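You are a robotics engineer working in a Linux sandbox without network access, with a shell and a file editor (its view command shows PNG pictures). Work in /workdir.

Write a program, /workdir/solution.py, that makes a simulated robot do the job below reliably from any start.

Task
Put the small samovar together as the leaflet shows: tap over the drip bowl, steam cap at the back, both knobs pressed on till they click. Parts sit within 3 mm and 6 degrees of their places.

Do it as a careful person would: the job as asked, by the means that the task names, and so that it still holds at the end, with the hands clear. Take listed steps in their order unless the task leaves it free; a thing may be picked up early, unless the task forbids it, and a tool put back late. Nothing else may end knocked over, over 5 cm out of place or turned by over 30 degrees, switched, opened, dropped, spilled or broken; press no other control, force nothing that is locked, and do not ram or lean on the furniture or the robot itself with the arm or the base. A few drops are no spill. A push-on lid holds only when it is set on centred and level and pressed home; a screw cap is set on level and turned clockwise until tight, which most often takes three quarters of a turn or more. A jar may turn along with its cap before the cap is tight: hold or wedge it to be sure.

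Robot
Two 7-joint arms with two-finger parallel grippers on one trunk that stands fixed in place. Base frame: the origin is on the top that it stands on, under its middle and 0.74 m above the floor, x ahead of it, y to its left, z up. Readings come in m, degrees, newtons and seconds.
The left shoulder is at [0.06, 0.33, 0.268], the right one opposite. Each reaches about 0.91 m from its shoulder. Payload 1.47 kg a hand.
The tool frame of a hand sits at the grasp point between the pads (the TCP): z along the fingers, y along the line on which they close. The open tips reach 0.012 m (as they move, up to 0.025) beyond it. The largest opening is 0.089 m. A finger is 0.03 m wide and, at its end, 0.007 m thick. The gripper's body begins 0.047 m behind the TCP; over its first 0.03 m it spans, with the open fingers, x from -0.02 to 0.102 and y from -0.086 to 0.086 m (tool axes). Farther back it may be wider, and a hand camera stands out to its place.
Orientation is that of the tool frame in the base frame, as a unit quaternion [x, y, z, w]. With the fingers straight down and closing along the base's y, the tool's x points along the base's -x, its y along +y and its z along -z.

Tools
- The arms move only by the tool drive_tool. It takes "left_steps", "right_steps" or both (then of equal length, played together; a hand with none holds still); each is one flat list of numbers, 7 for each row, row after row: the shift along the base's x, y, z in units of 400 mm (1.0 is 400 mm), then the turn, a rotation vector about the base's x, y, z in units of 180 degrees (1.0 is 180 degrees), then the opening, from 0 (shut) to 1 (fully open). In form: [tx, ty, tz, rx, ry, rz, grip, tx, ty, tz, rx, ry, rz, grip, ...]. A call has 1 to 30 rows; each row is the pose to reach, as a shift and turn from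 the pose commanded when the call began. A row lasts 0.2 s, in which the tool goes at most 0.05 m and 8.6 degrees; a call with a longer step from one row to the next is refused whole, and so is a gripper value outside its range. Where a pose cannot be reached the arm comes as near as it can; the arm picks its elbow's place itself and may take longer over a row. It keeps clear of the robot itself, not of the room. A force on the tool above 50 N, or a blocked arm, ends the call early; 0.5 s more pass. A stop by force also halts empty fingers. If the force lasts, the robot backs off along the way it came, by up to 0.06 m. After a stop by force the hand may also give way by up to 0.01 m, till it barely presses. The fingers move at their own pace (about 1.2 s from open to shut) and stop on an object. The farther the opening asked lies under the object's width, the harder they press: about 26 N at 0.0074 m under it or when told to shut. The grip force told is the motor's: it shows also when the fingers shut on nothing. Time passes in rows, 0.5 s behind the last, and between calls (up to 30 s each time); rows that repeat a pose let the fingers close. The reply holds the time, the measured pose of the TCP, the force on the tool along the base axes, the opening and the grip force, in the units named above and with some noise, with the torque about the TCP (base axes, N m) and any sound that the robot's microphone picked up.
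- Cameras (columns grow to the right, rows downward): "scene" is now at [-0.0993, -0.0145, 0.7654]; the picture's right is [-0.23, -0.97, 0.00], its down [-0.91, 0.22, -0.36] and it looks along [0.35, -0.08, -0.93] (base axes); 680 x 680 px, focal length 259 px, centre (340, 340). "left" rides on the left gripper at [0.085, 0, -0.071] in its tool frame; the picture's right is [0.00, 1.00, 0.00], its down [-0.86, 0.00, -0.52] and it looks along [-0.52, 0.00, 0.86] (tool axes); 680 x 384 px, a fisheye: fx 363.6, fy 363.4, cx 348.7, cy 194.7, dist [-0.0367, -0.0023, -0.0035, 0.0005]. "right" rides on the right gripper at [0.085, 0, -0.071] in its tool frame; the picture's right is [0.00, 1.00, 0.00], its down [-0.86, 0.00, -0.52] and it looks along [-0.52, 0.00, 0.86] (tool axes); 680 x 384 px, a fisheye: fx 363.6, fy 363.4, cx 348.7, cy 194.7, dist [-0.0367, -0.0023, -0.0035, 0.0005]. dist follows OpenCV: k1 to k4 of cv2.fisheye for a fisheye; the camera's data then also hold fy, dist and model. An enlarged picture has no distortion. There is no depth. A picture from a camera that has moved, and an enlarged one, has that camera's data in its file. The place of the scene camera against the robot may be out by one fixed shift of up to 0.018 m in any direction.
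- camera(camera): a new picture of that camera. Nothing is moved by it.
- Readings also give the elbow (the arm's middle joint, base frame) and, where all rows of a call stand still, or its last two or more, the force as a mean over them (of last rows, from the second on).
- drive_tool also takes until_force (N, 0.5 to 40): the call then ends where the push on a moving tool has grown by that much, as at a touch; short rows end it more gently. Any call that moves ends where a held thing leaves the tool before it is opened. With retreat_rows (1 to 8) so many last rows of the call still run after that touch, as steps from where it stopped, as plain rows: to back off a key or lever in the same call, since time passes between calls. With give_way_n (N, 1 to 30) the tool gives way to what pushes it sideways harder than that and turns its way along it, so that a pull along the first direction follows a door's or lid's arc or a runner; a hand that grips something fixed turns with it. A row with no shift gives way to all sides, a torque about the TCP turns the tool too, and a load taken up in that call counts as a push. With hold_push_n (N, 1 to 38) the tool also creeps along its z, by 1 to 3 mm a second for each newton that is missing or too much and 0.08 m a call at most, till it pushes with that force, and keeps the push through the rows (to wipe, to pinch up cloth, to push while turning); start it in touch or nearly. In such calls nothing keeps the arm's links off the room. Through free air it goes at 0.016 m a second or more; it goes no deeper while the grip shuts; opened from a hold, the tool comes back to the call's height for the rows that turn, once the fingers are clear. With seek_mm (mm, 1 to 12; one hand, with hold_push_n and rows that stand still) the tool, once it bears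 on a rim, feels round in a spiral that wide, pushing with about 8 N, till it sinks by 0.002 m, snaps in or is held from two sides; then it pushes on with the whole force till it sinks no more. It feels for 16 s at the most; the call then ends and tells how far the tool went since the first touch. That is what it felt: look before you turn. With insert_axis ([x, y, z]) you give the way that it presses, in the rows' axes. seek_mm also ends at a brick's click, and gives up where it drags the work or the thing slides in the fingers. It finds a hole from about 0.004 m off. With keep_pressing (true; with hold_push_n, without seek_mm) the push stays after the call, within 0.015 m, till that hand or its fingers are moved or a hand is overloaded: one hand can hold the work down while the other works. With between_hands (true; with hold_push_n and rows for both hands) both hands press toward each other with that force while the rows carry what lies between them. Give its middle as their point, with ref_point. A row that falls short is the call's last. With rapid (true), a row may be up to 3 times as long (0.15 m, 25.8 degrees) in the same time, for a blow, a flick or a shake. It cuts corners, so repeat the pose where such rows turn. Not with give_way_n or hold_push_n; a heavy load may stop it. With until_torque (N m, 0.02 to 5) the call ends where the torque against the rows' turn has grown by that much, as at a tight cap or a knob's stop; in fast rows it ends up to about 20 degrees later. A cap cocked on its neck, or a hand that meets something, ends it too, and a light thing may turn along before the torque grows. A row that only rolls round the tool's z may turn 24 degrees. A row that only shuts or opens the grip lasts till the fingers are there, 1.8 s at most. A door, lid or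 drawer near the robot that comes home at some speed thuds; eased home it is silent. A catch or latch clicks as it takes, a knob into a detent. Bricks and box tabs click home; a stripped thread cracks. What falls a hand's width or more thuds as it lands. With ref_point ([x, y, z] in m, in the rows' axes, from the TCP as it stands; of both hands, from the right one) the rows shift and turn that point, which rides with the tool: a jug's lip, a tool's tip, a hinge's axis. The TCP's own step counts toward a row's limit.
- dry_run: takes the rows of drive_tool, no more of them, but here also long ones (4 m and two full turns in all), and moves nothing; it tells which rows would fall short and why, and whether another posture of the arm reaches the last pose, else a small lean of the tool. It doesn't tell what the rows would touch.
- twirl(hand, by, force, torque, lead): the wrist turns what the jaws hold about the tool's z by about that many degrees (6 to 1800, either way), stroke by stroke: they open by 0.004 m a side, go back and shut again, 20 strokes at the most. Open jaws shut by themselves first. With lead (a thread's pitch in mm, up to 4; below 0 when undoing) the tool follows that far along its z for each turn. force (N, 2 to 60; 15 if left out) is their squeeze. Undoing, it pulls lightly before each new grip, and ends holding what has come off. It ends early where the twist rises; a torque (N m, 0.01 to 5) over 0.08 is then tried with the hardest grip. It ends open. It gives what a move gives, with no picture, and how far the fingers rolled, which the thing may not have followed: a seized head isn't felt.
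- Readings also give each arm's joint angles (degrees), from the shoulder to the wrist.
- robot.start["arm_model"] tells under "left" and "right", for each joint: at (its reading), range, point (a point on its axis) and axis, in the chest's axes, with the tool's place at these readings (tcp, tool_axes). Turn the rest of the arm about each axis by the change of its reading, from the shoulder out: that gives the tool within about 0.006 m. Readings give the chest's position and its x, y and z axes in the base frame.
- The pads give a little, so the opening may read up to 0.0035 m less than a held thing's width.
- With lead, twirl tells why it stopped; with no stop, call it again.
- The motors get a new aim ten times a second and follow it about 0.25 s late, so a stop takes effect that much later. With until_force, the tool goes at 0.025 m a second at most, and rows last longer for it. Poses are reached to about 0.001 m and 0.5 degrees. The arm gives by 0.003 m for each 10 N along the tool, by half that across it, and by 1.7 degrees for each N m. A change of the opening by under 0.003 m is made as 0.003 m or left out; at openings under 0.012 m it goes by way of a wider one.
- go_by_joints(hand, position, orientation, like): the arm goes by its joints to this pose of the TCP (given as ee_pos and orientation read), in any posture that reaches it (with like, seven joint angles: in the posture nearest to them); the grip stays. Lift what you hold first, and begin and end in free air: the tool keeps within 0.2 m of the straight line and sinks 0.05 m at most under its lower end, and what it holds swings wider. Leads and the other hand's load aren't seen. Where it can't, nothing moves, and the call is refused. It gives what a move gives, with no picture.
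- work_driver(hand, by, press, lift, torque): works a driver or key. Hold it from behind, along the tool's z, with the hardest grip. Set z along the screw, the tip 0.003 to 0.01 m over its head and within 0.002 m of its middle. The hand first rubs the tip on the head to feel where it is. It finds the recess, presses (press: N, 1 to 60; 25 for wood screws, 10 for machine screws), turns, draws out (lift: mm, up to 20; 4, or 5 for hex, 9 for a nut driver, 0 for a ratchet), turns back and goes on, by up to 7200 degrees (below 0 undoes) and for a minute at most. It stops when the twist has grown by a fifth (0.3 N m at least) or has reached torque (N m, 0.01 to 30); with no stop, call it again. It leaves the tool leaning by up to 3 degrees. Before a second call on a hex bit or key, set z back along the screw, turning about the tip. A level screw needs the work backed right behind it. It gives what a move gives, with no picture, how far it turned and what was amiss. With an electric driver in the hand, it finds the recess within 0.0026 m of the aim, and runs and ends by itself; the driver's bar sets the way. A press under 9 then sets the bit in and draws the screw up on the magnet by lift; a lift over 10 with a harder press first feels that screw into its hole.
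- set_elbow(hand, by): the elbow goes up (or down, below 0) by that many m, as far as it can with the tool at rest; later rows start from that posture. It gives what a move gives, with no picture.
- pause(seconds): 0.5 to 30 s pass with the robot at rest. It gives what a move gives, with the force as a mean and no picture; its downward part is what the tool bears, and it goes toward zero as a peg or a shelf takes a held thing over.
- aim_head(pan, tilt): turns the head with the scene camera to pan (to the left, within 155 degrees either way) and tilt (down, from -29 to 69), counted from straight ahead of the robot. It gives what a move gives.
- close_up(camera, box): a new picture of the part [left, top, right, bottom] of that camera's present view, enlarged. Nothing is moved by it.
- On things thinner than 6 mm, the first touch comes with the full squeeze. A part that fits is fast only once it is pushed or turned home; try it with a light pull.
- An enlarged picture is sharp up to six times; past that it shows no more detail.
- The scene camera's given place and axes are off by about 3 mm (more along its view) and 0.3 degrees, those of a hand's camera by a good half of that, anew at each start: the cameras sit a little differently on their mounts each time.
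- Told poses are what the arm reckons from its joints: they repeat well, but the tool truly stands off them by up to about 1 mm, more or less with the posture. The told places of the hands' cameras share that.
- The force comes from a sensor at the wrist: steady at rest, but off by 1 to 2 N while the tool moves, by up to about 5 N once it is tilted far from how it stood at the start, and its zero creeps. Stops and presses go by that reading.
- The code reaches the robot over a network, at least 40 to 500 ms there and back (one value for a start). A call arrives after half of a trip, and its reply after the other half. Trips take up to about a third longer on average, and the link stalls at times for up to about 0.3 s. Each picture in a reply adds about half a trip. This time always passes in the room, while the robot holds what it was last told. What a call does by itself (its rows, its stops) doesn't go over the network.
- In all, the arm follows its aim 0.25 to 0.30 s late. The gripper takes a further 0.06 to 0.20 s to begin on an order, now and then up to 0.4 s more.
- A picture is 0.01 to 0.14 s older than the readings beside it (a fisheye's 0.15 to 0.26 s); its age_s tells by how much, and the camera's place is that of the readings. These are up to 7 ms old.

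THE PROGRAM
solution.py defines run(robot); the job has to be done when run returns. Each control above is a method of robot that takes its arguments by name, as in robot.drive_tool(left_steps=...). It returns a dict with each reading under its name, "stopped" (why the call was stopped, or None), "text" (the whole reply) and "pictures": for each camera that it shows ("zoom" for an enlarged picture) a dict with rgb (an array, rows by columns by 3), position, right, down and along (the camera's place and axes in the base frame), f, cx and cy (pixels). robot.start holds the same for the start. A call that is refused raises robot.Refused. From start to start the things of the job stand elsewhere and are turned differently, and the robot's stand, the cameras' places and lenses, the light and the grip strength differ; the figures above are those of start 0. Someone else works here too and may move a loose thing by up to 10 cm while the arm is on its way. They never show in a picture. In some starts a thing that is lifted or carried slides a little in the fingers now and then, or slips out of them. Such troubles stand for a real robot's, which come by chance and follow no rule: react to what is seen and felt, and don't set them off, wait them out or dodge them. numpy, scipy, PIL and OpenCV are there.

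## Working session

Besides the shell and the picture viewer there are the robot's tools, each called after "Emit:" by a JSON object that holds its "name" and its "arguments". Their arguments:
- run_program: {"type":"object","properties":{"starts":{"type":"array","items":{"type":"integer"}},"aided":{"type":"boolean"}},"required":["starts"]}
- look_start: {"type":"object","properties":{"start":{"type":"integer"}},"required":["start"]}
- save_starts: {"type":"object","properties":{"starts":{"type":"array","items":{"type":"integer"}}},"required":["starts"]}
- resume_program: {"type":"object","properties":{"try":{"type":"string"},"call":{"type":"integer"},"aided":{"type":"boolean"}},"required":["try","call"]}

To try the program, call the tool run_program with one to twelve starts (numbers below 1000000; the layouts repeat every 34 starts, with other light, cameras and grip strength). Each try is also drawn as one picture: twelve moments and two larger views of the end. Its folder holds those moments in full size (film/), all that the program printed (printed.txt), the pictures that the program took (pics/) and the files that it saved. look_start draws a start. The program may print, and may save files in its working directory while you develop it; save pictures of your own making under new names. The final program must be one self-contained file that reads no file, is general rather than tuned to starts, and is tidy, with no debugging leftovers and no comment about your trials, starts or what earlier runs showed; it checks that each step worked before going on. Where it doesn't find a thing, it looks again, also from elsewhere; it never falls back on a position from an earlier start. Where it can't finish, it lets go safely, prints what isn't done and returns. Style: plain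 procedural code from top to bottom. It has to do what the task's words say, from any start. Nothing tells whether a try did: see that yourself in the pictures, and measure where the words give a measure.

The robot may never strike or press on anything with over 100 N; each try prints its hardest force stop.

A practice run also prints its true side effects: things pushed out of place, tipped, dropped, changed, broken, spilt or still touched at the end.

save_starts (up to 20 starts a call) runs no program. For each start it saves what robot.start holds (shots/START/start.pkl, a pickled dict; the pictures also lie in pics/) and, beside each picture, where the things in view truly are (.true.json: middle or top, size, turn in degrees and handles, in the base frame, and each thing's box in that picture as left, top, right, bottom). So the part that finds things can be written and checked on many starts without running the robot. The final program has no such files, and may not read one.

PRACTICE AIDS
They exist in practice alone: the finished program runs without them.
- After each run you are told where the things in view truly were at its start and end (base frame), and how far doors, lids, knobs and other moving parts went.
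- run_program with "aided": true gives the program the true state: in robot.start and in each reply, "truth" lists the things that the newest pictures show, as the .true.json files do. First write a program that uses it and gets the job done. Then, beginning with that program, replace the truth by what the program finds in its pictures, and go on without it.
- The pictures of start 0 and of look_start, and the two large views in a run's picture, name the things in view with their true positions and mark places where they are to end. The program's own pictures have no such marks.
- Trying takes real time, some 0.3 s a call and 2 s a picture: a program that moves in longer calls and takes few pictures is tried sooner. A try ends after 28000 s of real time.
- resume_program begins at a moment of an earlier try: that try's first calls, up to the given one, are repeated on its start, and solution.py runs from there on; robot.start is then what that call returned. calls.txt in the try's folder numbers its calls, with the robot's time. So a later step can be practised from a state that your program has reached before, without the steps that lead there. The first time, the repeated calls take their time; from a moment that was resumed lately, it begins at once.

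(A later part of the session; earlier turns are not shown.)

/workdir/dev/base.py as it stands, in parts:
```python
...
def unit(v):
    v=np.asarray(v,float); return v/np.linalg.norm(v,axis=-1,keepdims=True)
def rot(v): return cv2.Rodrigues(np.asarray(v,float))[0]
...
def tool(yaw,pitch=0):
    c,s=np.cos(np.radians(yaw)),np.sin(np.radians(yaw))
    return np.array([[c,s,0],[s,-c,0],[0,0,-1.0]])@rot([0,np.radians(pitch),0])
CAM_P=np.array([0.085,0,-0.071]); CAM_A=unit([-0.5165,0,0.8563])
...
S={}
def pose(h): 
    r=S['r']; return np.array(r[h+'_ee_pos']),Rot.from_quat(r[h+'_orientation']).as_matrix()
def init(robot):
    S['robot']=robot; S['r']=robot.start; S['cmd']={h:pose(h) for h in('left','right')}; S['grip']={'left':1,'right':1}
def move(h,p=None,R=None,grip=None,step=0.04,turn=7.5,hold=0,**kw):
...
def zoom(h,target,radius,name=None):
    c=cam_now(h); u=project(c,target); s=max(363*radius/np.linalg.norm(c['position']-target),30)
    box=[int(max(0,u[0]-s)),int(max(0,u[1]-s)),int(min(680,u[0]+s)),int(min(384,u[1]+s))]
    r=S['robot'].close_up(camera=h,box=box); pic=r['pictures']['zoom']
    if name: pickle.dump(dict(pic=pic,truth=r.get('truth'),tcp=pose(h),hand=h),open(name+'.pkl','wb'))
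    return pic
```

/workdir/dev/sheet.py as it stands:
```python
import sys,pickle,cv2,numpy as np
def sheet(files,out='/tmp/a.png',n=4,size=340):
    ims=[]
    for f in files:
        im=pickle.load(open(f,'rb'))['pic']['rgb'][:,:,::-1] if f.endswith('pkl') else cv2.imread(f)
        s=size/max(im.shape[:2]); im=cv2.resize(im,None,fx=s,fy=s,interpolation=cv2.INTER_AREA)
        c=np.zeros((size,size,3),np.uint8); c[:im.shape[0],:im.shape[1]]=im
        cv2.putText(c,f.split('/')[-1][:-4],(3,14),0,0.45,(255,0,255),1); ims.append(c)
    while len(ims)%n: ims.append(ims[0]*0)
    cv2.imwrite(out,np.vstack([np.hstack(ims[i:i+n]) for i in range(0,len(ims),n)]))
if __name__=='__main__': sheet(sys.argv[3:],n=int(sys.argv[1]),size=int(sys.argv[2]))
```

Emit:
{"name": "run_program", "arguments": {"starts": [16], "aided": true}}

```text
start 16: the program ran to its end; ended at 80 s after 58 calls; force stops 0; side effects: none; picture: runs/006_start16/film.png
truly, at the start (base frame, m): samovar foot middle [0.235, 0.05, 0.03], turned 3.0 degrees; samovar tank middle [0.345, 0.318, 0.09], turned -92.0 degrees; drip bowl middle [0.258, 0.462, 0.021], turned -34.0 degrees; fire grate middle [0.169, 0.238, 0.026], turned 82.0 degrees; tap plug middle [0.375, -0.336, 0.036], turned -139.0 degrees; samovar cover middle [0.383, -0.23, 0.024], turned -90.0 degrees; steam cap middle [0.201, -0.396, 0.021], turned 14.0 degrees; samovar crown middle [0.173, -0.221, 0.029], turned 81.0 degrees; flue damper middle [0.461, -0.333, 0.029], turned -171.0 degrees; cover knob middle [0.278, -0.185, 0.022], turned -90.0 degrees; cover knob middle [0.246, -0.227, 0.019], turned 96.0 degrees; samovar leaflet middle [0.578, 0.035, 0.133], turned -90.0 degrees; samovar parts board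 middle [0.313, -0.275, 0.015], turned -90.0 degrees
truly, at the end (base frame, m): samovar foot middle [0.149, 0.059, 0.03], turned 9.0 degrees; samovar tank middle [0.345, 0.318, 0.09], turned -92.0 degrees; drip bowl middle [0.258, 0.462, 0.021], turned -34.0 degrees; fire grate middle [0.169, 0.238, 0.026], turned 82.0 degrees; tap plug middle [0.375, -0.336, 0.036], turned -139.0 degrees; samovar cover middle [0.383, -0.23, 0.024], turned -90.0 degrees; steam cap middle [0.201, -0.396, 0.021], turned 14.0 degrees; samovar crown middle [0.173, -0.221, 0.029], turned 81.0 degrees; flue damper middle [0.461, -0.333, 0.029], turned -171.0 degrees; cover knob middle [0.278, -0.185, 0.022], turned -90.0 degrees; cover knob middle [0.246, -0.227, 0.019], turned 96.0 degrees; samovar tank board middle [0.304, 0.319, 0.011], turned -92.0 degrees; samovar parts board middle [0.313, -0.275, 0.015], turned -90.0 degrees; samovar leaflet middle [0.578, 0.035, 0.133], turned -90.0 degrees
919 0.3009] [9.9, -82.2, -17.8, 155.5, 7.3, 103.0, -81.3] [0.1, -0.1, -0.1] 0.0888
MOVE left None err 0.172 0.0 ['clock: 46.7', "left hand out of reach, approached as far as the arm can: row 1 (row 1: the arm would meet the robot's body; short by 0.032 m and 0.0 degrees)", "left joints allow a turn about the tool's z of: [0.0, 0.0]"]
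  left [0.1698 0.2919 0.2976] [9.7, -82.5, -18.0, 156.1, 7.1, 102.8, -81.4] [0.1, 0.0, -0.1] 0.0888
  left [0.1685 0.2918 0.3   ] [9.8, -82.5, -17.8, 155.7, 7.2, 103.2, -81.2] [0.2, 0.0, -0.1] 0.0888
  left [0.1892 0.2014 0.2993] [-3.3, -50.4, 36.3, 136.0, 11.0, 107.7, -41.5] [0.1, 0.4, 0.1] 0.0888
  left [0.1887 0.2023 0.1307] [-2.4, -45.6, 52.1, 158.4, 23.3, 79.9, -37.2] [0.0, 0.0, 0.3] 0.0888
  left [0.189  0.2022 0.3392] [-4.0, -48.9, 34.1, 129.2, 8.7, 113.0, -42.2] [0.1, -0.1, 0.0] 0.0888
  left [0.2865 0.3181 0.3391] [-23.9, -77.9, 11.9, 154.1, 19.7, 79.6, -18.3] [0.0, 0.0, 0.1] 0.0888
  left [0.2864 0.3177 0.3393] [-23.9, -78.0, 12.0, 154.0, 19.7, 79.6, -18.3] [-0.1, 0.1, 0.2] 0.0888
  left [0.2864 0.3177 0.3393] [-23.9, -78.0, 12.0, 154.0, 19.7, 79.6, -18.3] [0.0, 0.1, 0.3] 0.0888
  left [0.482  0.3182 0.3399] [-29.4, 13.7, 36.3, 82.9, -5.1, 110.8, 7.2] [0.1, -0.1, 0.0] 0.0888
  left [0.4825 0.3177 0.3018] [-29.7, 13.1, 35.7, 89.8, -4.9, 104.4, 6.8] [0.2, -0.1, 0.2] 0.0888
  left [0.4826 0.3177 0.3018] [-29.7, 13.1, 35.7, 89.8, -4.9, 104.4, 6.8] [0.1, -0.1, 0.2] 0.0888
  left [0.4133 0.4377 0.3018] [-45.5, -4.7, 18.5, 109.0, 14.6, 96.8, 31.7] [0.5, 0.0, -0.1] 0.0888
  left [0.4134 0.4376 0.3018] [-45.5, -4.7, 18.5, 109.0, 14.6, 96.7, 31.8] [0.2, 0.0, 0.0] 0.0888
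  left [0.4134 0.4376 0.3018] [-45.5, -4.7, 18.5, 109.0, 14.6, 96.7, 31.8] [0.3, 0.0, 0.1] 0.0888
  left [0.2302 0.4153 0.301 ] [-40.3, -87.0, 17.1, 160.8, 7.5, 82.5, 24.6] [0.3, 0.1, 0.4] 0.0888
MOVE left None err 0.0287 0.2 ['clock: 74.5', 'left hand out of reach, approached as far as the arm can: row 5 (row 5: joint 2, 4 at its end (1 is at the shoulder); short by 0.029 m and 0.0 degrees)', "left joints allow a turn about the tool's z of: [200.0, -70.0]"]
  left [0.231  0.415  0.1493] [52.2, -115.8, -36.8, 181.3, -63.7, 122.1, 99.7] [-0.1, 0.0, 0.1] 0.0888
  left [0.231  0.4151 0.3006] [61.1, -87.7, -15.9, 154.0, -44.0, 120.4, 101.3] [0.1, 0.1, 0.1] 0.0888
  left [0.2791 0.4987 0.2999] [67.5, -87.9, -50.9, 117.2, -36.9, 127.0, 90.0] [0.0, -0.3, 0.0] 0.0888
  left [0.279  0.4981 0.1265] [53.5, -96.9, -73.1, 136.3, -56.6, 113.5, 79.0] [0.0, -0.1, -0.1] 0.0888
```

```bash
cd /workdir; grep -c MOVE runs/006_start16/printed.txt; python3 dev/sheet.py 4 380 runs/006_start16/*.pkl
```

```text
2
```

View /tmp/a.png

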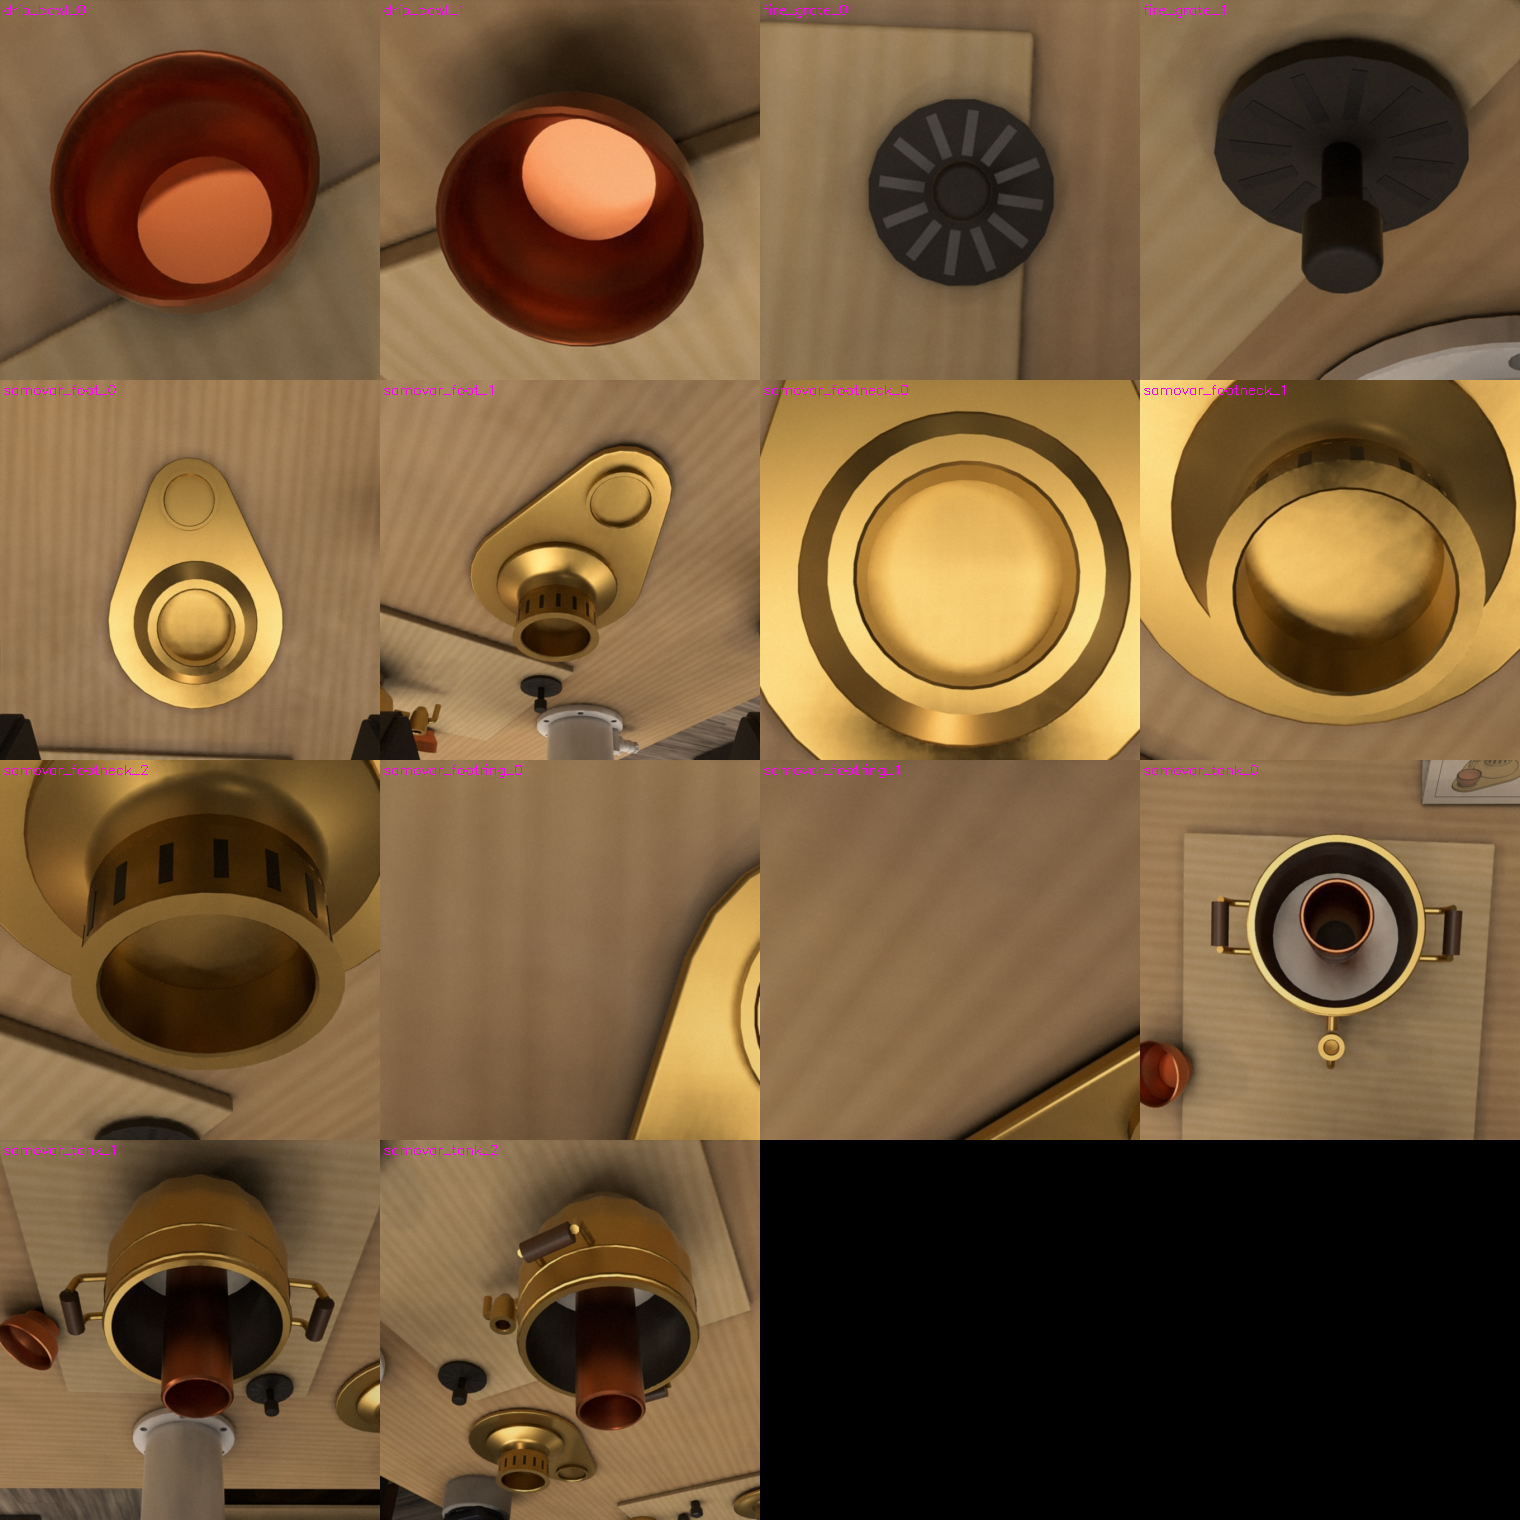

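```bash
cd /workdir; cat >> dev/base.py <<'E'
def gobj(h,p,R,like=None):
    kw={} if like is None else dict(like=[float(x) for x in like])
    r=S['robot'].go_by_joints(hand=h,position=[float(x) for x in p],orientation=[float(x) for x in Rot.from_matrix(R).as_quat()],**kw); S['r']=r
    S['cmd'][h]=(np.array(p,float),R); print('  J',h,pose(h)[0],r[h+'_joint angles'],r['stopped'])
    return r
def truth(cam='scene'):
    r=S['robot'].camera(camera=cam); T={}
    for t in r['truth']: T[t['name'] if t['name'] not in T else t['name']+'2']=t
    return T
E
cat > solution.py <<'E'
import sys; sys.path.insert(0,'/workdir/dev')
from base import *
def run(robot):
    init(robot)
    def show(h,name,dz,width,rad,yaw,dist=0.25,cz=0,turns=(0,90)):
        o='left' if h=='right' else 'right'
        c=np.array(truth()[name]['centre'])
        p0=S['cmd'][h][0]
        move(h,[p0[0],p0[1],0.36]); move(h,[c[0],c[1],0.36],tool(yaw),grip=min(1,(width+0.025)/0.0888))
        move(h,c+[0,0,dz+0.04]); t=truth(h)[name]; c=np.array(t['centre']); print(t)
        move(h,c+[0,0,dz+0.04]); move(h,c+[0,0,dz],step=0.01,hold=1)
        r=move(h,grip=0,hold=5); print(name,'width',r[h+'_width'],r[h+'_gripper_force'])
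        zoom(h,c,rad,f"{name.replace(' ','_')}_own")
        move(h,[c[0],c[1],0.36]); r=robot.pause(seconds=1); print('weight',r[h+'_mean force'])
        q=np.array([0.36,0,0.36])
        s=1 if o=='left' else -1
        R=tool(90*s,-58.9); 
        move(h,q+[0,0,dz-cz],tool(90*s))
        move(o,q+[0,s*dist,0]-R@CAM_P,hold=2)
        for k,a in enumerate(turns):
            move(h,None,tool(90*s-a*s),hold=2)
            zoom(o,q,rad,f"{name.replace(' ','_')}_side{k}")
        move(h,None,tool(0,0)); move(h,None,rot([np.radians(35*s),0,0])@tool(0),hold=2); zoom(o,q+[0,s*0.57*(dz-cz),0.18*(dz-cz)],rad,f"{name.replace(' ','_')}_under")
        move(h,None,tool(0,0))
        move(h,[c[0],c[1],0.36],tool(yaw)); move(h,c+[0,0,dz+0.03]); move(h,c+[0,0,dz+0.0005],step=0.01,hold=1)
        move(h,grip=min(1,(width+0.02)/0.0888),hold=4); move(h,c+[0,0,dz+0.06],step=0.02)
    T=truth()
    move('left',[0.35,0.2,0.42]); move('right',[0.35,-0.3,0.42])
    if T['drip bowl']['tilt']>5:
        R=tool(90,-58.9); gobj('left',np.array([0.36,0.25,0.36])-R@CAM_P,R)
        gobj('right',[0.35,-0.3,0.42],tool(0),[0,0,0,100,0,80,0])
        show('right','cover knob',0.016,0.019,0.022,0)
        show('right','steam cap',0.012,0.018,0.022,0)
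        show('right','flue damper',0.024,0.02,0.032,0)
        show('right','samovar crown',0.024,0.06,0.042,30)
        show('right','tap plug',0.026,0.027,0.036,-49+90)
        show('right','samovar cover',0.022,0.054,0.065,0,0.33)
    else:
        R=tool(-90,-58.9); gobj('right',np.array([0.36,-0.25,0.36])-R@CAM_P,R)
        gobj('left',[0.35,0.3,0.42],tool(0),[0,0,0,100,0,80,0])
        show('left','fire grate',0.022,0.02,0.034,0)
        show('left','drip bowl',0.019,0.056,0.036,30)
        show('left','samovar tank',0.075,0.04,0.1,T['samovar tank']['yaw']+90,0.4,turns=(0,90,45))
        show('left','samovar foot',0.033,0.065,0.13,T['samovar foot']['yaw'],0.42)
E
```

```text
(no output)
```

Emit:
{"name": "run_program", "arguments": {"starts": [16,11], "aided": true}}

```text
start 16: the program ran to its end; ended at 248 s after 161 calls; force stops 0; side effects: none; picture: runs/007_start16/film.png
truly, at the start (base frame, m): samovar foot middle [0.235, 0.05, 0.03], turned 3.0 degrees; samovar tank middle [0.345, 0.318, 0.09], turned -92.0 degrees; drip bowl middle [0.258, 0.462, 0.021], turned -34.0 degrees; fire grate middle [0.169, 0.238, 0.026], turned 82.0 degrees; tap plug middle [0.375, -0.336, 0.036], turned -139.0 degrees; samovar cover middle [0.383, -0.23, 0.024], turned -90.0 degrees; steam cap middle [0.201, -0.396, 0.021], turned 14.0 degrees; samovar crown middle [0.173, -0.221, 0.029], turned 81.0 degrees; flue damper middle [0.461, -0.333, 0.029], turned -171.0 degrees; cover knob middle [0.278, -0.185, 0.022], turned -90.0 degrees; cover knob middle [0.246, -0.227, 0.019], turned 96.0 degrees; samovar leaflet middle [0.578, 0.035, 0.133], turned -90.0 degrees; samovar parts board middle [0.313, -0.275, 0.015], turned -90.0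 degrees
truly, at the end (base frame, m): samovar foot middle [0.235, 0.05, 0.03], turned 3.0 degrees; samovar tank middle [0.345, 0.318, 0.09], turned -92.0 degrees; drip bowl middle [0.258, 0.462, 0.021], turned -34.0 degrees; fire grate middle [0.169, 0.238, 0.026], turned 82.0 degrees; tap plug middle [0.375, -0.336, 0.036], turned -139.0 degrees; samovar cover middle [0.384, -0.228, 0.024], turned -94.0 degrees; steam cap middle [0.201, -0.396, 0.021], turned 14.0 degrees; samovar crown middle [0.173, -0.22, 0.029], turned 80.0 degrees; flue damper middle [0.461, -0.334, 0.029], turned -171.0 degrees; cover knob middle [0.278, -0.185, 0.022], turned -91.0 degrees; cover knob middle [0.245, -0.227, 0.018], turned 166.0 degrees; samovar parts board middle [0.313, -0.275, 0.015], turned -90.0 degrees; samovar leaflet middle [0.578, 0.035, 0.133], turned -90.0 degrees; samovar tank board middle [0.304, 0.319, 0.011], turned -92.0 degrees
1, 152.2, -84.5, 98.9, 13.4] [-0.3, -0.1, -0.3] 0.0053
  right [ 0.3746 -0.3356  0.0622] [82.2, -95.4, -81.1, 152.2, -84.5, 98.9, 13.4] [-0.3, 0.0, 0.1] 0.0468
  right [ 0.3744 -0.3355  0.1223] [85.2, -93.7, -69.4, 149.0, -74.0, 103.6, 14.6] [-0.2, 0.0, -0.1] 0.0468
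  right [ 0.3751 -0.3359  0.3586] [97.4, -72.5, -41.9, 118.2, -46.5, 119.0, 14.2] [-0.2, 0.2, -0.4] 0.0468
  right [ 0.383  -0.2299  0.3598] [98.6, -54.1, -46.6, 117.4, -36.8, 102.9, 57.1] [-0.1, -0.2, 0.0] 0.0788
  right [ 0.3823 -0.2302  0.0856] [97.9, -60.7, -80.0, 148.9, -66.0, 70.0, 65.0] [-0.1, -0.2, 0.3] 0.0788
{'name': 'samovar cover', 'centre': [0.383, -0.23, 0.024], 'size': [0.114, 0.114, 0.029], 'yaw': -90.0, 'tilt': 0, 'foot_top_z': [0.009, 0.038]}
  right [ 0.3826 -0.2303  0.0859] [97.8, -60.7, -80.0, 148.9, -66.0, 70.0, 65.0] [-0.1, -0.1, 0.1] 0.0788
  right [ 0.3821 -0.2301  0.0461] [101.2, -60.2, -88.6, 149.6, -72.7, 65.2, 67.4] [0.1, -0.1, 0.1] 0.0788
  right [ 0.3822 -0.2302  0.0453] [101.4, -60.0, -88.7, 149.5, -72.8, 65.1, 67.5] [0.2, -0.3, 0.1] 0.054
samovar cover width 0.054 27.8
  right [ 0.3821 -0.2297  0.3597] [98.3, -53.8, -46.3, 117.6, -36.8, 102.8, 57.1] [0.2, 0.0, -1.4] 0.054
weight [0.2, -0.02, -1.33]
  right [3.600e-01 1.000e-04 3.815e-01] [150.8, -45.1, -65.5, 94.4, -41.8, 104.0, -8.2] [0.1, -0.2, -1.3] 0.054
  left [0.3597 0.2256 0.3961] [-17.5, -30.8, -3.3, 133.5, 53.3, 99.8, 68.4] [0.2, -0.3, 0.0] 0.0888
  right [ 3.598e-01 -1.000e-04  3.815e-01] [150.7, -45.2, -65.4, 94.5, -41.8, 103.9, -8.1] [-0.2, -0.2, -1.5] 0.054
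  right [3.591e-01 3.000e-04 3.816e-01] [136.3, -25.9, -69.1, 96.5, -24.2, 93.2, 67.8] [0.0, -0.2, -1.4] 0.054
  right [3.592e-01 3.000e-04 3.816e-01] [136.3, -25.9, -69.1, 96.5, -24.2, 93.2, 67.8] [0.0, -0.4, -1.5] 0.054
  right [0.3595 0.0004 0.3819] [116.5, -55.6, -53.9, 124.7, -32.2, 60.9, 72.7] [-0.3, -0.9, -0.9] 0.054
  right [0.3597 0.0005 0.3823] [136.3, -25.6, -69.4, 96.3, -23.8, 93.1, 67.6] [-0.2, 0.0, -1.1] 0.054
  right [ 0.3832 -0.2293  0.3592] [101.9, -56.5, -46.8, 117.0, -38.9, 105.1, 59.6] [-0.3, -0.1, -1.4] 0.054
  right [ 0.3827 -0.2289  0.0756] [100.1, -65.8, -82.1, 148.5, -70.3, 73.5, 67.3] [0.0, -0.4, -1.2] 0.054
  right [ 0.3829 -0.2285  0.0486] [101.9, -65.1, -87.7, 148.9, -74.5, 70.1, 68.5] [-2.0, -0.4, 7.2] 0.054
  right [ 0.3829 -0.2298  0.0485] [101.7, -65.1, -87.7, 148.9, -74.5, 70.0, 68.3] [0.0, -0.1, 0.1] 0.0743
  right [ 0.3827 -0.2298  0.1053] [98.2, -65.0, -76.3, 147.5, -65.0, 76.1, 65.7] [-0.4, 0.1, -0.1] 0.0743

start 11: the program ran to its end; ended at 202 s after 111 calls; force stops 1, the hardest at 54 N; side effects: none; picture: runs/007_start11/film.png
truly, at the start (base frame, m): samovar foot middle [0.268, 0.117, 0.03], turned -66.0 degrees; samovar tank middle [0.445, 0.51, 0.089], turned -117.0 degrees; drip bowl middle [0.258, 0.482, 0.024], turned 169.0 degrees; fire grate middle [0.224, 0.326, 0.026], turned 142.0 degrees; tap plug middle [0.486, -0.33, 0.027], turned 60.0 degrees; samovar cover middle [0.421, -0.172, 0.024], turned 13.0 degrees; steam cap middle [0.221, -0.376, 0.009], turned 178.0 degrees; samovar crown middle [0.216, -0.136, 0.029], turned 6.0 degrees; flue damper middle [0.374, -0.322, 0.029], turned -165.0 degrees; cover knob middle [0.31, -0.167, 0.019], turned 120.0 degrees; cover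 knob middle [0.255, -0.268, 0.019], turned -153.0 degrees; samovar leaflet middle [0.608, 0.045, 0.133], turned -90.0 degrees; samovar parts board middle [0.33, -0.235, 0.015], turned -93.0 degrees; samovar tank board middle [0.352, 0.436, 0.011], turned -88.0 degrees
truly, at the end (base frame, m): samovar foot middle [0.263, 0.114, 0.03], turned -66.0 degrees; samovar tank middle [0.444, 0.511, 0.089], turned -117.0 degrees; drip bowl middle [0.258, 0.483, 0.024], turned 171.0 degrees; fire grate middle [0.224, 0.326, 0.026], turned 142.0 degrees; tap plug middle [0.486, -0.33, 0.027], turned 60.0 degrees; samovar cover middle [0.421, -0.172, 0.024], turned 13.0 degrees; samovar crown middle [0.216, -0.136, 0.029], turned 6.0 degrees; flue damper middle [0.374, -0.322, 0.029], turned -165.0 degrees; cover knob middle [0.31, -0.167, 0.019], turned 120.0 degrees; cover knob middle [0.255, -0.268, 0.019], turned -153.0 degrees; samovar leaflet middle [0.608, 0.045, 0.133], turned -90.0 degrees; samovar tank board middle [0.352, 0.436, 0.011], turned -88.0 degrees; samovar parts board middle [0.33, -0.235, 0.015], turned -93.0 degrees
eft [0.4454 0.5107 0.3585] [89.3, -72.4, -50.6, 101.4, -61.4, 120.7, -1.6] [-0.2, 0.1, 0.2] 0.0604
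  left [0.2681 0.1179 0.3586] [116.0, -54.5, -39.0, 123.8, -31.7, 101.8, 17.8] [-0.3, 0.2, 0.4] 0.0888
  left [0.2684 0.1173 0.1025] [113.9, -56.7, -69.8, 156.3, -58.4, 67.2, 23.9] [-0.1, 0.0, 0.0] 0.0888
{'name': 'samovar foot', 'centre': [0.268, 0.117, 0.03], 'size': [0.143, 0.202, 0.06], 'yaw': -66.0, 'tilt': 0, 'foot_top_z': [0.0, 0.06]}
  left [0.2685 0.1173 0.1025] [113.9, -56.7, -69.8, 156.3, -58.4, 67.2, 23.9] [-0.2, 0.0, 0.1] 0.0888
  left [0.2689 0.1166 0.0642] [117.7, -53.3, -78.9, 157.6, -65.4, 60.6, 26.7] [-0.9, 1.4, 4.6] 0.0892
  left [0.2702 0.1172 0.0627] [117.8, -53.1, -79.3, 157.5, -65.6, 60.4, 26.6] [2.5, -0.6, 0.2] 0.0104
samovar foot width 0.0104 27.7
  left [0.2683 0.1168 0.36  ] [115.8, -54.1, -39.2, 123.3, -31.0, 101.6, 17.4] [0.1, 0.1, -14.8] 0.0104
weight [-0.13, -0.04, -14.84]
  left [0.3597 0.0005 0.3918] [146.8, -37.7, -67.7, 93.1, -35.3, 101.1, -13.4] [-0.4, -0.3, -14.8] 0.0104
  right [ 0.3597 -0.3155  0.3955] [-19.3, -22.4, -13.9, 125.2, 45.2, 107.8, 61.4] [0.2, 0.4, 0.1] 0.0888
  left [0.3599 0.0005 0.3919] [146.8, -37.7, -67.7, 93.1, -35.3, 101.1, -13.4] [-0.5, -0.4, -14.8] 0.0104
  left [ 0.3603 -0.      0.3925] [129.3, -18.1, -68.1, 94.8, -16.7, 92.1, 61.6] [-0.6, -0.1, -14.7] 0.0104
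  left [3.603e-01 1.000e-04 3.924e-01] [129.4, -18.1, -68.1, 94.8, -16.8, 92.2, 61.6] [-0.5, -0.1, -14.7] 0.0104
  left [ 3.601e-01 -2.000e-04  3.916e-01] [112.2, -50.3, -52.3, 123.6, -25.1, 59.7, 67.7] [-0.9, 0.0, -14.7] 0.0104
  left [ 0.3616 -0.0005  0.3925] [128.7, -17.9, -68.0, 94.8, -16.1, 91.7, 61.3] [0.4, -0.2, -14.4] 0.0104
  left [0.2695 0.1173 0.3604] [120.8, -56.9, -40.6, 122.3, -33.5, 104.6, 20.7] [-0.5, -0.4, -14.5] 0.0104
  left [0.2681 0.1167 0.0918] [117.8, -63.6, -73.9, 155.9, -64.5, 72.2, 27.6] [-0.4, -0.2, -14.6] 0.0104
  left [0.2679 0.1157 0.0662] [119.8, -61.3, -79.5, 156.8, -69.2, 68.0, 29.4] [-3.9, -1.3, -5.0] 0.0104
MOVE left None err 0.003 0.9 ['clock: 200.0', "left joints allow a turn about the tool's z of: [210.0, -180.0]", 'stops so far: 1, the hardest at 54 N']
  left [0.2676 0.1159 0.0663] [119.7, -60.8, -79.2, 157.1, -69.3, 67.7, 29.8] [-2.8, 0.1, -0.1] 0.0844
MOVE left None err 0.004 0.9 ['clock: 201.4', "left joints allow a turn about the tool's z of: [210.0, -240.0]", 'stops so far: 1, the hardest at 54 N']
  left [0.2692 0.118  0.1193] [115.9, -63.7, -67.9, 154.6, -59.2, 75.1, 25.8] [-0.4, -0.2, 0.1] 0.0848
```

```bash
cd /workdir; grep -h 'width\|weight\|MOVE' runs/007*/printed.txt | cut -c1-200; python3 dev/sheet.py 6 260 runs/007_start16/*.pkl runs/007_start11/*.pkl
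```

```text
MOVE left None err 0.0113 0.2 ['clock: 21.9', 'left hand out of reach, approached as far as the arm can: row 4 (row 4: joint 2, 4 at its end (1 is at the shoulder); short by 0.011 m and 0.0 degrees)',
fire grate width 0.0148 27.9
weight [-0.1, -0.11, -0.94]
MOVE left None err 0.0101 0.4 ['clock: 51.5', 'left hand out of reach, approached as far as the arm can: row 3 (row 3: joint 2, 4 at its end (1 is at the shoulder); short by 0.01 m and 0.0 degrees)', 
drip bowl width 0.054 27.6
weight [-0.14, -0.02, -0.62]
samovar tank width 0.0 22.1
weight [-0.28, 0.05, -0.02]
MOVE left stopped in row 4 (left hand): the force on the tool passed its limit at 54 N (the readings are from after the stop); the commanded pose is now the measured one err 0.0285 1.8 ['clock: 148.6'
samovar foot width 0.0104 27.7
weight [-0.13, -0.04, -14.84]
MOVE left None err 0.003 0.9 ['clock: 200.0', "left joints allow a turn about the tool's z of: [210.0, -180.0]", 'stops so far: 1, the hardest at 54 N']
MOVE left None err 0.004 0.9 ['clock: 201.4', "left joints allow a turn about the tool's z of: [210.0, -240.0]", 'stops so far: 1, the hardest at 54 N']
cover knob width 0.0189 28.0
weight [-0.16, -0.05, 0.02]
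MOVE right None err 0.0408 0.3 ['clock: 58.1', 'right hand out of reach, approached as far as the arm can: row 1 (row 1: joint 2, 4 at its end (1 is at the shoulder); short by 0.009 m and 0.0 degrees)
steam cap width 0.0 20.7
weight [-0.13, -0.11, 0.0]
MOVE right None err 0.0131 0.2 ['clock: 85.3', 'right hand out of reach, approached as far as the arm can: row 8 (row 8: joint 2, 4 at its end (1 is at the shoulder); short by 0.013 m and 0.0 degrees)
MOVE right None err 0.0356 0.6 ['clock: 86.3', 'right hand out of reach, approached as far as the arm can: row 2 (row 2: joint 2, 4 at its end (1 is at the shoulder); short by 0.01 m and 0.0 degrees)'
flue damper width 0.0176 27.5
weight [-0.11, -0.05, -0.2]
MOVE right None err 0.0203 0.4 ['clock: 137.2', 'right hand out of reach, approached as far as the arm can: row 3 (row 3: joint 2, 4 at its end (1 is at the shoulder); short by 0.011 m and 0.0 degrees
samovar crown width 0.0 21.0
weight [-0.02, -0.24, 0.06]
MOVE right None err 0.0185 0.4 ['clock: 162.4', 'right hand out of reach, approached as far as the arm can: row 2 (row 2: joint 2, 4 at its end (1 is at the shoulder); short by 0.008 m and 0.0 degrees
tap plug width 0.0053 27.0
weight [-0.3, -0.03, -0.19]
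samovar cover width 0.054 27.8
weight [0.2, -0.02, -1.33]
```

View /tmp/a.png

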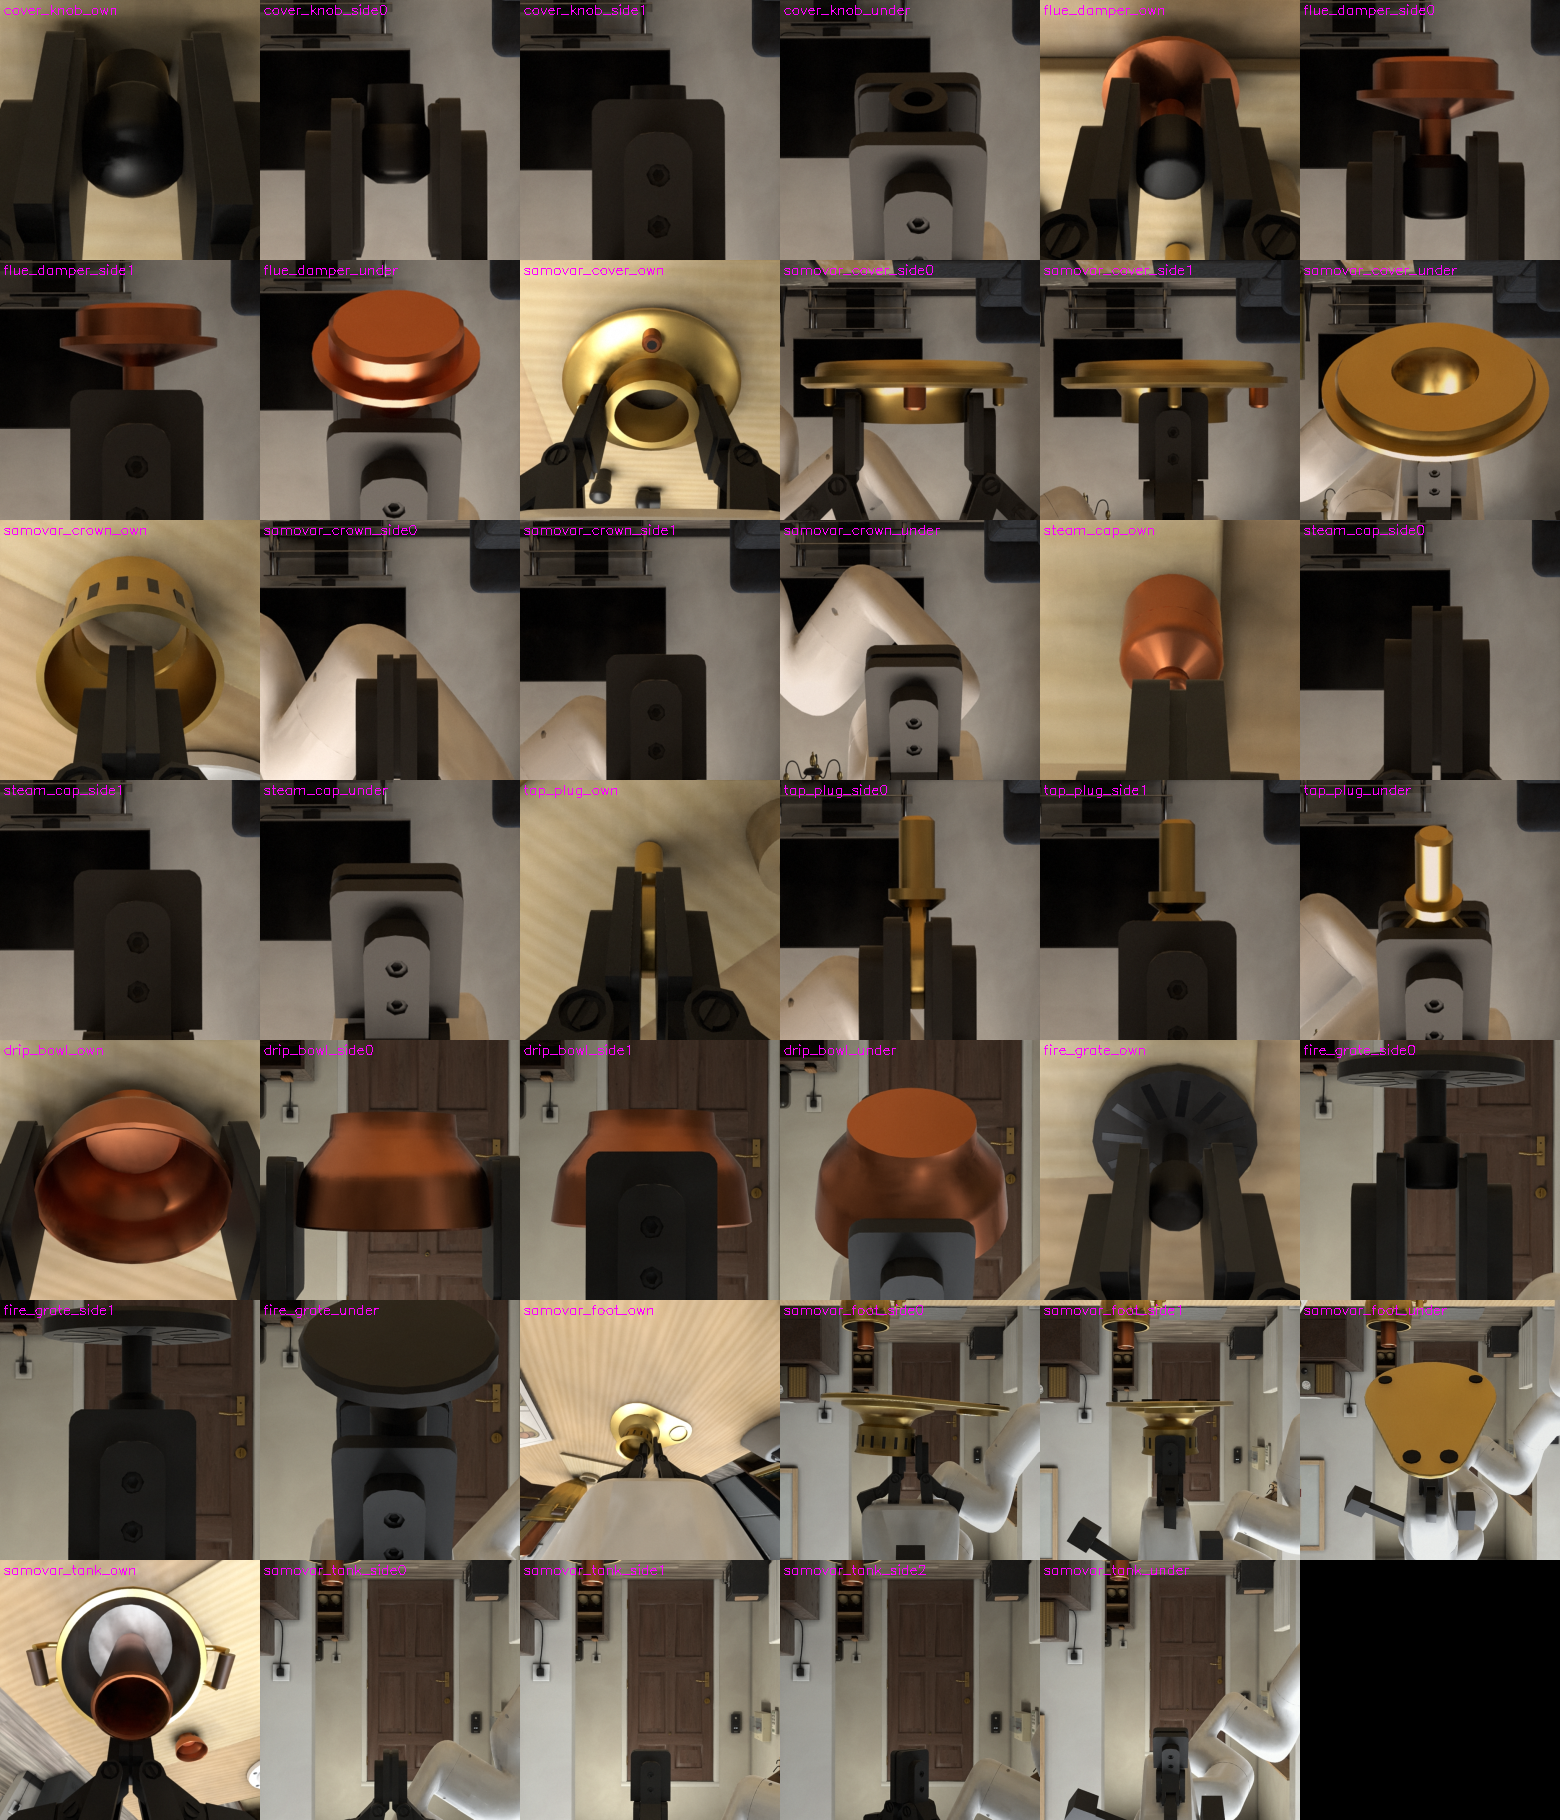

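```bash
cd /workdir/dev; cat > kin.py <<'E'
from base import *
def skew(a): return np.array([[0,-a[2],a[1]],[a[2],0,-a[0]],[-a[1],a[0],0]])
def arm_data(start,h):
    m=start['arm_model'][h]; o=np.array(start['chest position']); C=np.array(start['chest axes']).T
    ax=unit(np.array(m['axis'])@C.T); K=np.array([skew(a) for a in ax])
    U,_,V=np.linalg.svd(C@np.array(m['tool_axes']).T)
    return dict(at=np.array(m['at']),lim=np.array(m['range']),pt=np.array(m['point'])@C.T+o,ax=ax,K=K,K2=K@K,tcp=C@m['tcp']+o,R=U@V)
def fk(A,q):
    """q (n,7) degrees -> points (n,8,3), axes (n,7,3), R (n,3,3)"""
    d=np.radians(q-A['at']); n=len(q)
    E=np.eye(3)+np.sin(d)[:,:,None,None]*A['K']+(1-np.cos(d))[:,:,None,None]*A['K2']
    pts=np.vstack([A['pt'],A['tcp']]); P=np.empty((n,8,3)); Z=np.empty((n,7,3)); P[:,0]=pts[0]; R=np.tile(np.eye(3),(n,1,1))
    for j in range(7):
        R=R@E[:,j]; Z[:,j]=R@A['ax'][j]; P[:,j+1]=P[:,j]+R@(pts[j+1]-pts[j])
    return P,Z,R@A['R']
def ik(A,q,p,R,its=30,margin=4):
    q=np.array(q,float); lo,hi=A['lim'][:,0]+margin,A['lim'][:,1]-margin
    for i in range(its+1):
        P,Z,Rq=fk(A,q)
        e=np.concatenate([p-P[:,7],0.2*Rot.from_matrix(R@Rq.transpose(0,2,1)).as_rotvec()],1)
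        err=np.linalg.norm(e,axis=1)
        if i==its or err.max()<2e-4: break
        J=np.concatenate([np.cross(Z,P[:,7:8]-P[:,:7]),0.2*Z],2)
        for k in range(2):
            dq=np.degrees((J@np.linalg.solve(J.transpose(0,2,1)@J+1e-4*np.eye(6),e[:,:,None]))[:,:,0])
            J=J*~(((q<=lo)&(dq<0))|((q>=hi)&(dq>0)))[:,:,None]
        q=np.clip(q+dq*np.minimum(1,30/(np.abs(dq).max(1,keepdims=True)+1e-9)),lo,hi)
    return q,err
if __name__=='__main__':
    import time
    st=pickle.load(open('../shots/16/start.pkl','rb')); A=arm_data(st,'right')
    np.set_printoptions(precision=3,suppress=True,linewidth=200)
    P,Z,R=fk(A,np.zeros((1,7))); print(P[0],Z[0],R[0],sep='\n')
    print(fk(A,np.array([[119.3,-62.7,-96.9,102.9,-47.3,100.3,37.9]]))[0][0,7],[0.4849,-0.333,0.1128])
    rng=np.random.default_rng(0)
    for p in ([0.201,-0.396,0.033],[0.102,-0.47,0.04],[0.085,-0.517,0.022],[0.222,-0.329,0.02]):
      for pitch in (0,20,-20):
        az=np.degrees(np.arctan2(p[1]+.33,p[0]-.06))
        t=time.time(); q,e=ik(A,rng.uniform(A['lim'][:,0],A['lim'][:,1],(200,7)),np.array(p),tool(az,pitch))
        q=q[e<1e-3]; m=np.minimum(q-A['lim'][:,0],A['lim'][:,1]-q).min(1); q=q[np.argsort(-m)]
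        print(p,pitch,len(q),round(time.time()-t,2))
        for k in q[:60:15]: print('    ',k.round(),fk(A,k[None])[0][0,[3,4]].ravel())
E
python3 kin.py
```

```text
[[ 0.06  -0.33   0.268]
 [ 0.06  -0.33   0.268]
 [ 0.06  -0.33   0.561]
 [ 0.112 -0.33   0.561]
 [ 0.035 -0.33   0.904]
 [ 0.035 -0.33   0.904]
 [-0.041 -0.33   1.001]
 [-0.041 -0.33   1.15 ]]
[[ 0.  0.  1.]
 [ 0.  1. -0.]
 [ 0. -0.  1.]
 [ 0.  1.  0.]
 [-0. -0.  1.]
 [ 0.  1.  0.]
 [ 0. -0.  1.]]
[[-1. -0.  0.]
 [ 0. -1. -0.]
 [ 0. -0.  1.]]
[ 0.485 -0.333  0.113] [0.4849, -0.333, 0.1128]
[0.201, -0.396, 0.033] 0 27 0.03
     [  89.   11. -125.  164. -157.  -25.  149.] [ 0.103 -0.302  0.561  0.243 -0.459  0.28 ]
     [-104.   71.   99.  174.  101.  -72.  -85.] [ 0.041 -0.608  0.371  0.227 -0.325  0.28 ]
[0.201, -0.396, 0.033] 20 0 0.03
[0.201, -0.396, 0.033] -20 103 0.03
     [  35.   34.  -72.  150. -142.  -48.  132.] [ 0.235 -0.268  0.501  0.297 -0.503  0.248]
     [ -92. -100.   88.  166.   73.  111.  -58.] [ 0.125 -0.043  0.221  0.27  -0.358  0.279]
     [-84. -51.  76. 170.  53.  69. -40.] [ 0.089 -0.107  0.463  0.248 -0.365  0.285]
     [ 110.   32. -124.  172.   33.   54.  -24.] [ 0.057 -0.194  0.533  0.232 -0.376  0.289]
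[0.102, -0.47, 0.04] 0 33 0.03
     [  45.   16. -131.  166. -153.  -27.  142.] [ 0.122 -0.324  0.559  0.074 -0.541  0.287]
     [  12.   55. -109.  174. -112.  -57.   91.] [ 0.295 -0.332  0.451  0.03  -0.494  0.287]
     [ -45.  -10.  -24.  164.  171.  -25. -167.] [ 0.044 -0.344  0.565  0.14  -0.536  0.287]
[0.102, -0.47, 0.04] 20 0 0.04
[0.102, -0.47, 0.04] -20 94 0.04
     [  42.  -34. -103.  152.  142.  -49. -131.] [-0.034 -0.485  0.504  0.194 -0.58   0.255]
     [ 35. -76. -90. 158. 115. -79. -99.] [-0.143 -0.536  0.339  0.201 -0.54   0.268]
     [158.  47. 113. 172. -46.  66.  34.] [-0.142 -0.301  0.485  0.068 -0.507  0.293]
     [-38. -33. -46. 174. -29.  55.  21.] [-0.064 -0.281  0.534  0.081 -0.495  0.296]
[0.085, -0.517, 0.022] 0 30 0.04
     [  23.  -11.  -95.  158.  152.  -24. -143.] [ 0.024 -0.402  0.555  0.138 -0.571  0.269]
     [-158.   84.   91.  168.   92.  -84.  -87.] [-0.19  -0.489  0.301  0.16  -0.503  0.269]
[0.085, -0.517, 0.022] 20 61 0.03
     [ -82.  -16.   10.  173.  167.   -3. -158.] [ 0.064 -0.296  0.564  0.111 -0.495  0.278]
     [ -82.  -18.   22.  176.  151.   -2. -129.] [ 0.073 -0.286  0.562  0.138 -0.47   0.27 ]
     [  97.   18.  153.  177. -146.   -2.  119.] [ 0.031 -0.287  0.561  0.012 -0.477  0.266]
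     [  98.   18. -154.  177.  146.   -2. -120.] [ 0.076 -0.28   0.561  0.144 -0.459  0.267]
[0.085, -0.517, 0.022] -20 101 0.03
     [ -26.   42.  -69.  144. -135.  -52.  128.] [ 0.227 -0.467  0.473  0.043 -0.652  0.238]
     [ -8. -97. -90. 160. -76. 108.  58.] [-0.236 -0.341  0.233  0.028 -0.571  0.268]
     [  38.   23. -112.  166.   30.   48.  -22.] [ 0.165 -0.31   0.546  0.116 -0.532  0.278]
     [-38. -15. -49. 167. -17.  44.  13.] [ 0.001 -0.334  0.56   0.07  -0.534  0.279]
[0.222, -0.329, 0.02] 0 31 0.04
     [ -92.   12.  105.  164.  149.  -23. -138.] [ 0.109 -0.378  0.558  0.278 -0.278  0.267]
     [103. -72. -86. 174.  96. -73. -84.] [ 0.172 -0.589  0.362  0.214 -0.253  0.267]
     [ -73.   -3.   70.  161. -171.  -20.  168.] [ 0.107 -0.317  0.562  0.296 -0.345  0.267]
[0.222, -0.329, 0.02] 20 0 0.04
[0.222, -0.329, 0.02] -20 83 0.04
     [-123.  -37.  111.  149. -138.  -47.  129.] [ 0.205 -0.195  0.491  0.352 -0.387  0.235]
     [-112.   86.   90.  166.  -73.   98.   54.] [ 0.001 -0.621  0.288  0.265 -0.39   0.267]
     [-118.   41.  102.  169.  -50.   60.   36.] [ 0.019 -0.517  0.496  0.249 -0.374  0.273]
     [-43. -22.  53. 172.  27.  46. -19.] [ 0.028 -0.243  0.551  0.239 -0.304  0.277]
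```

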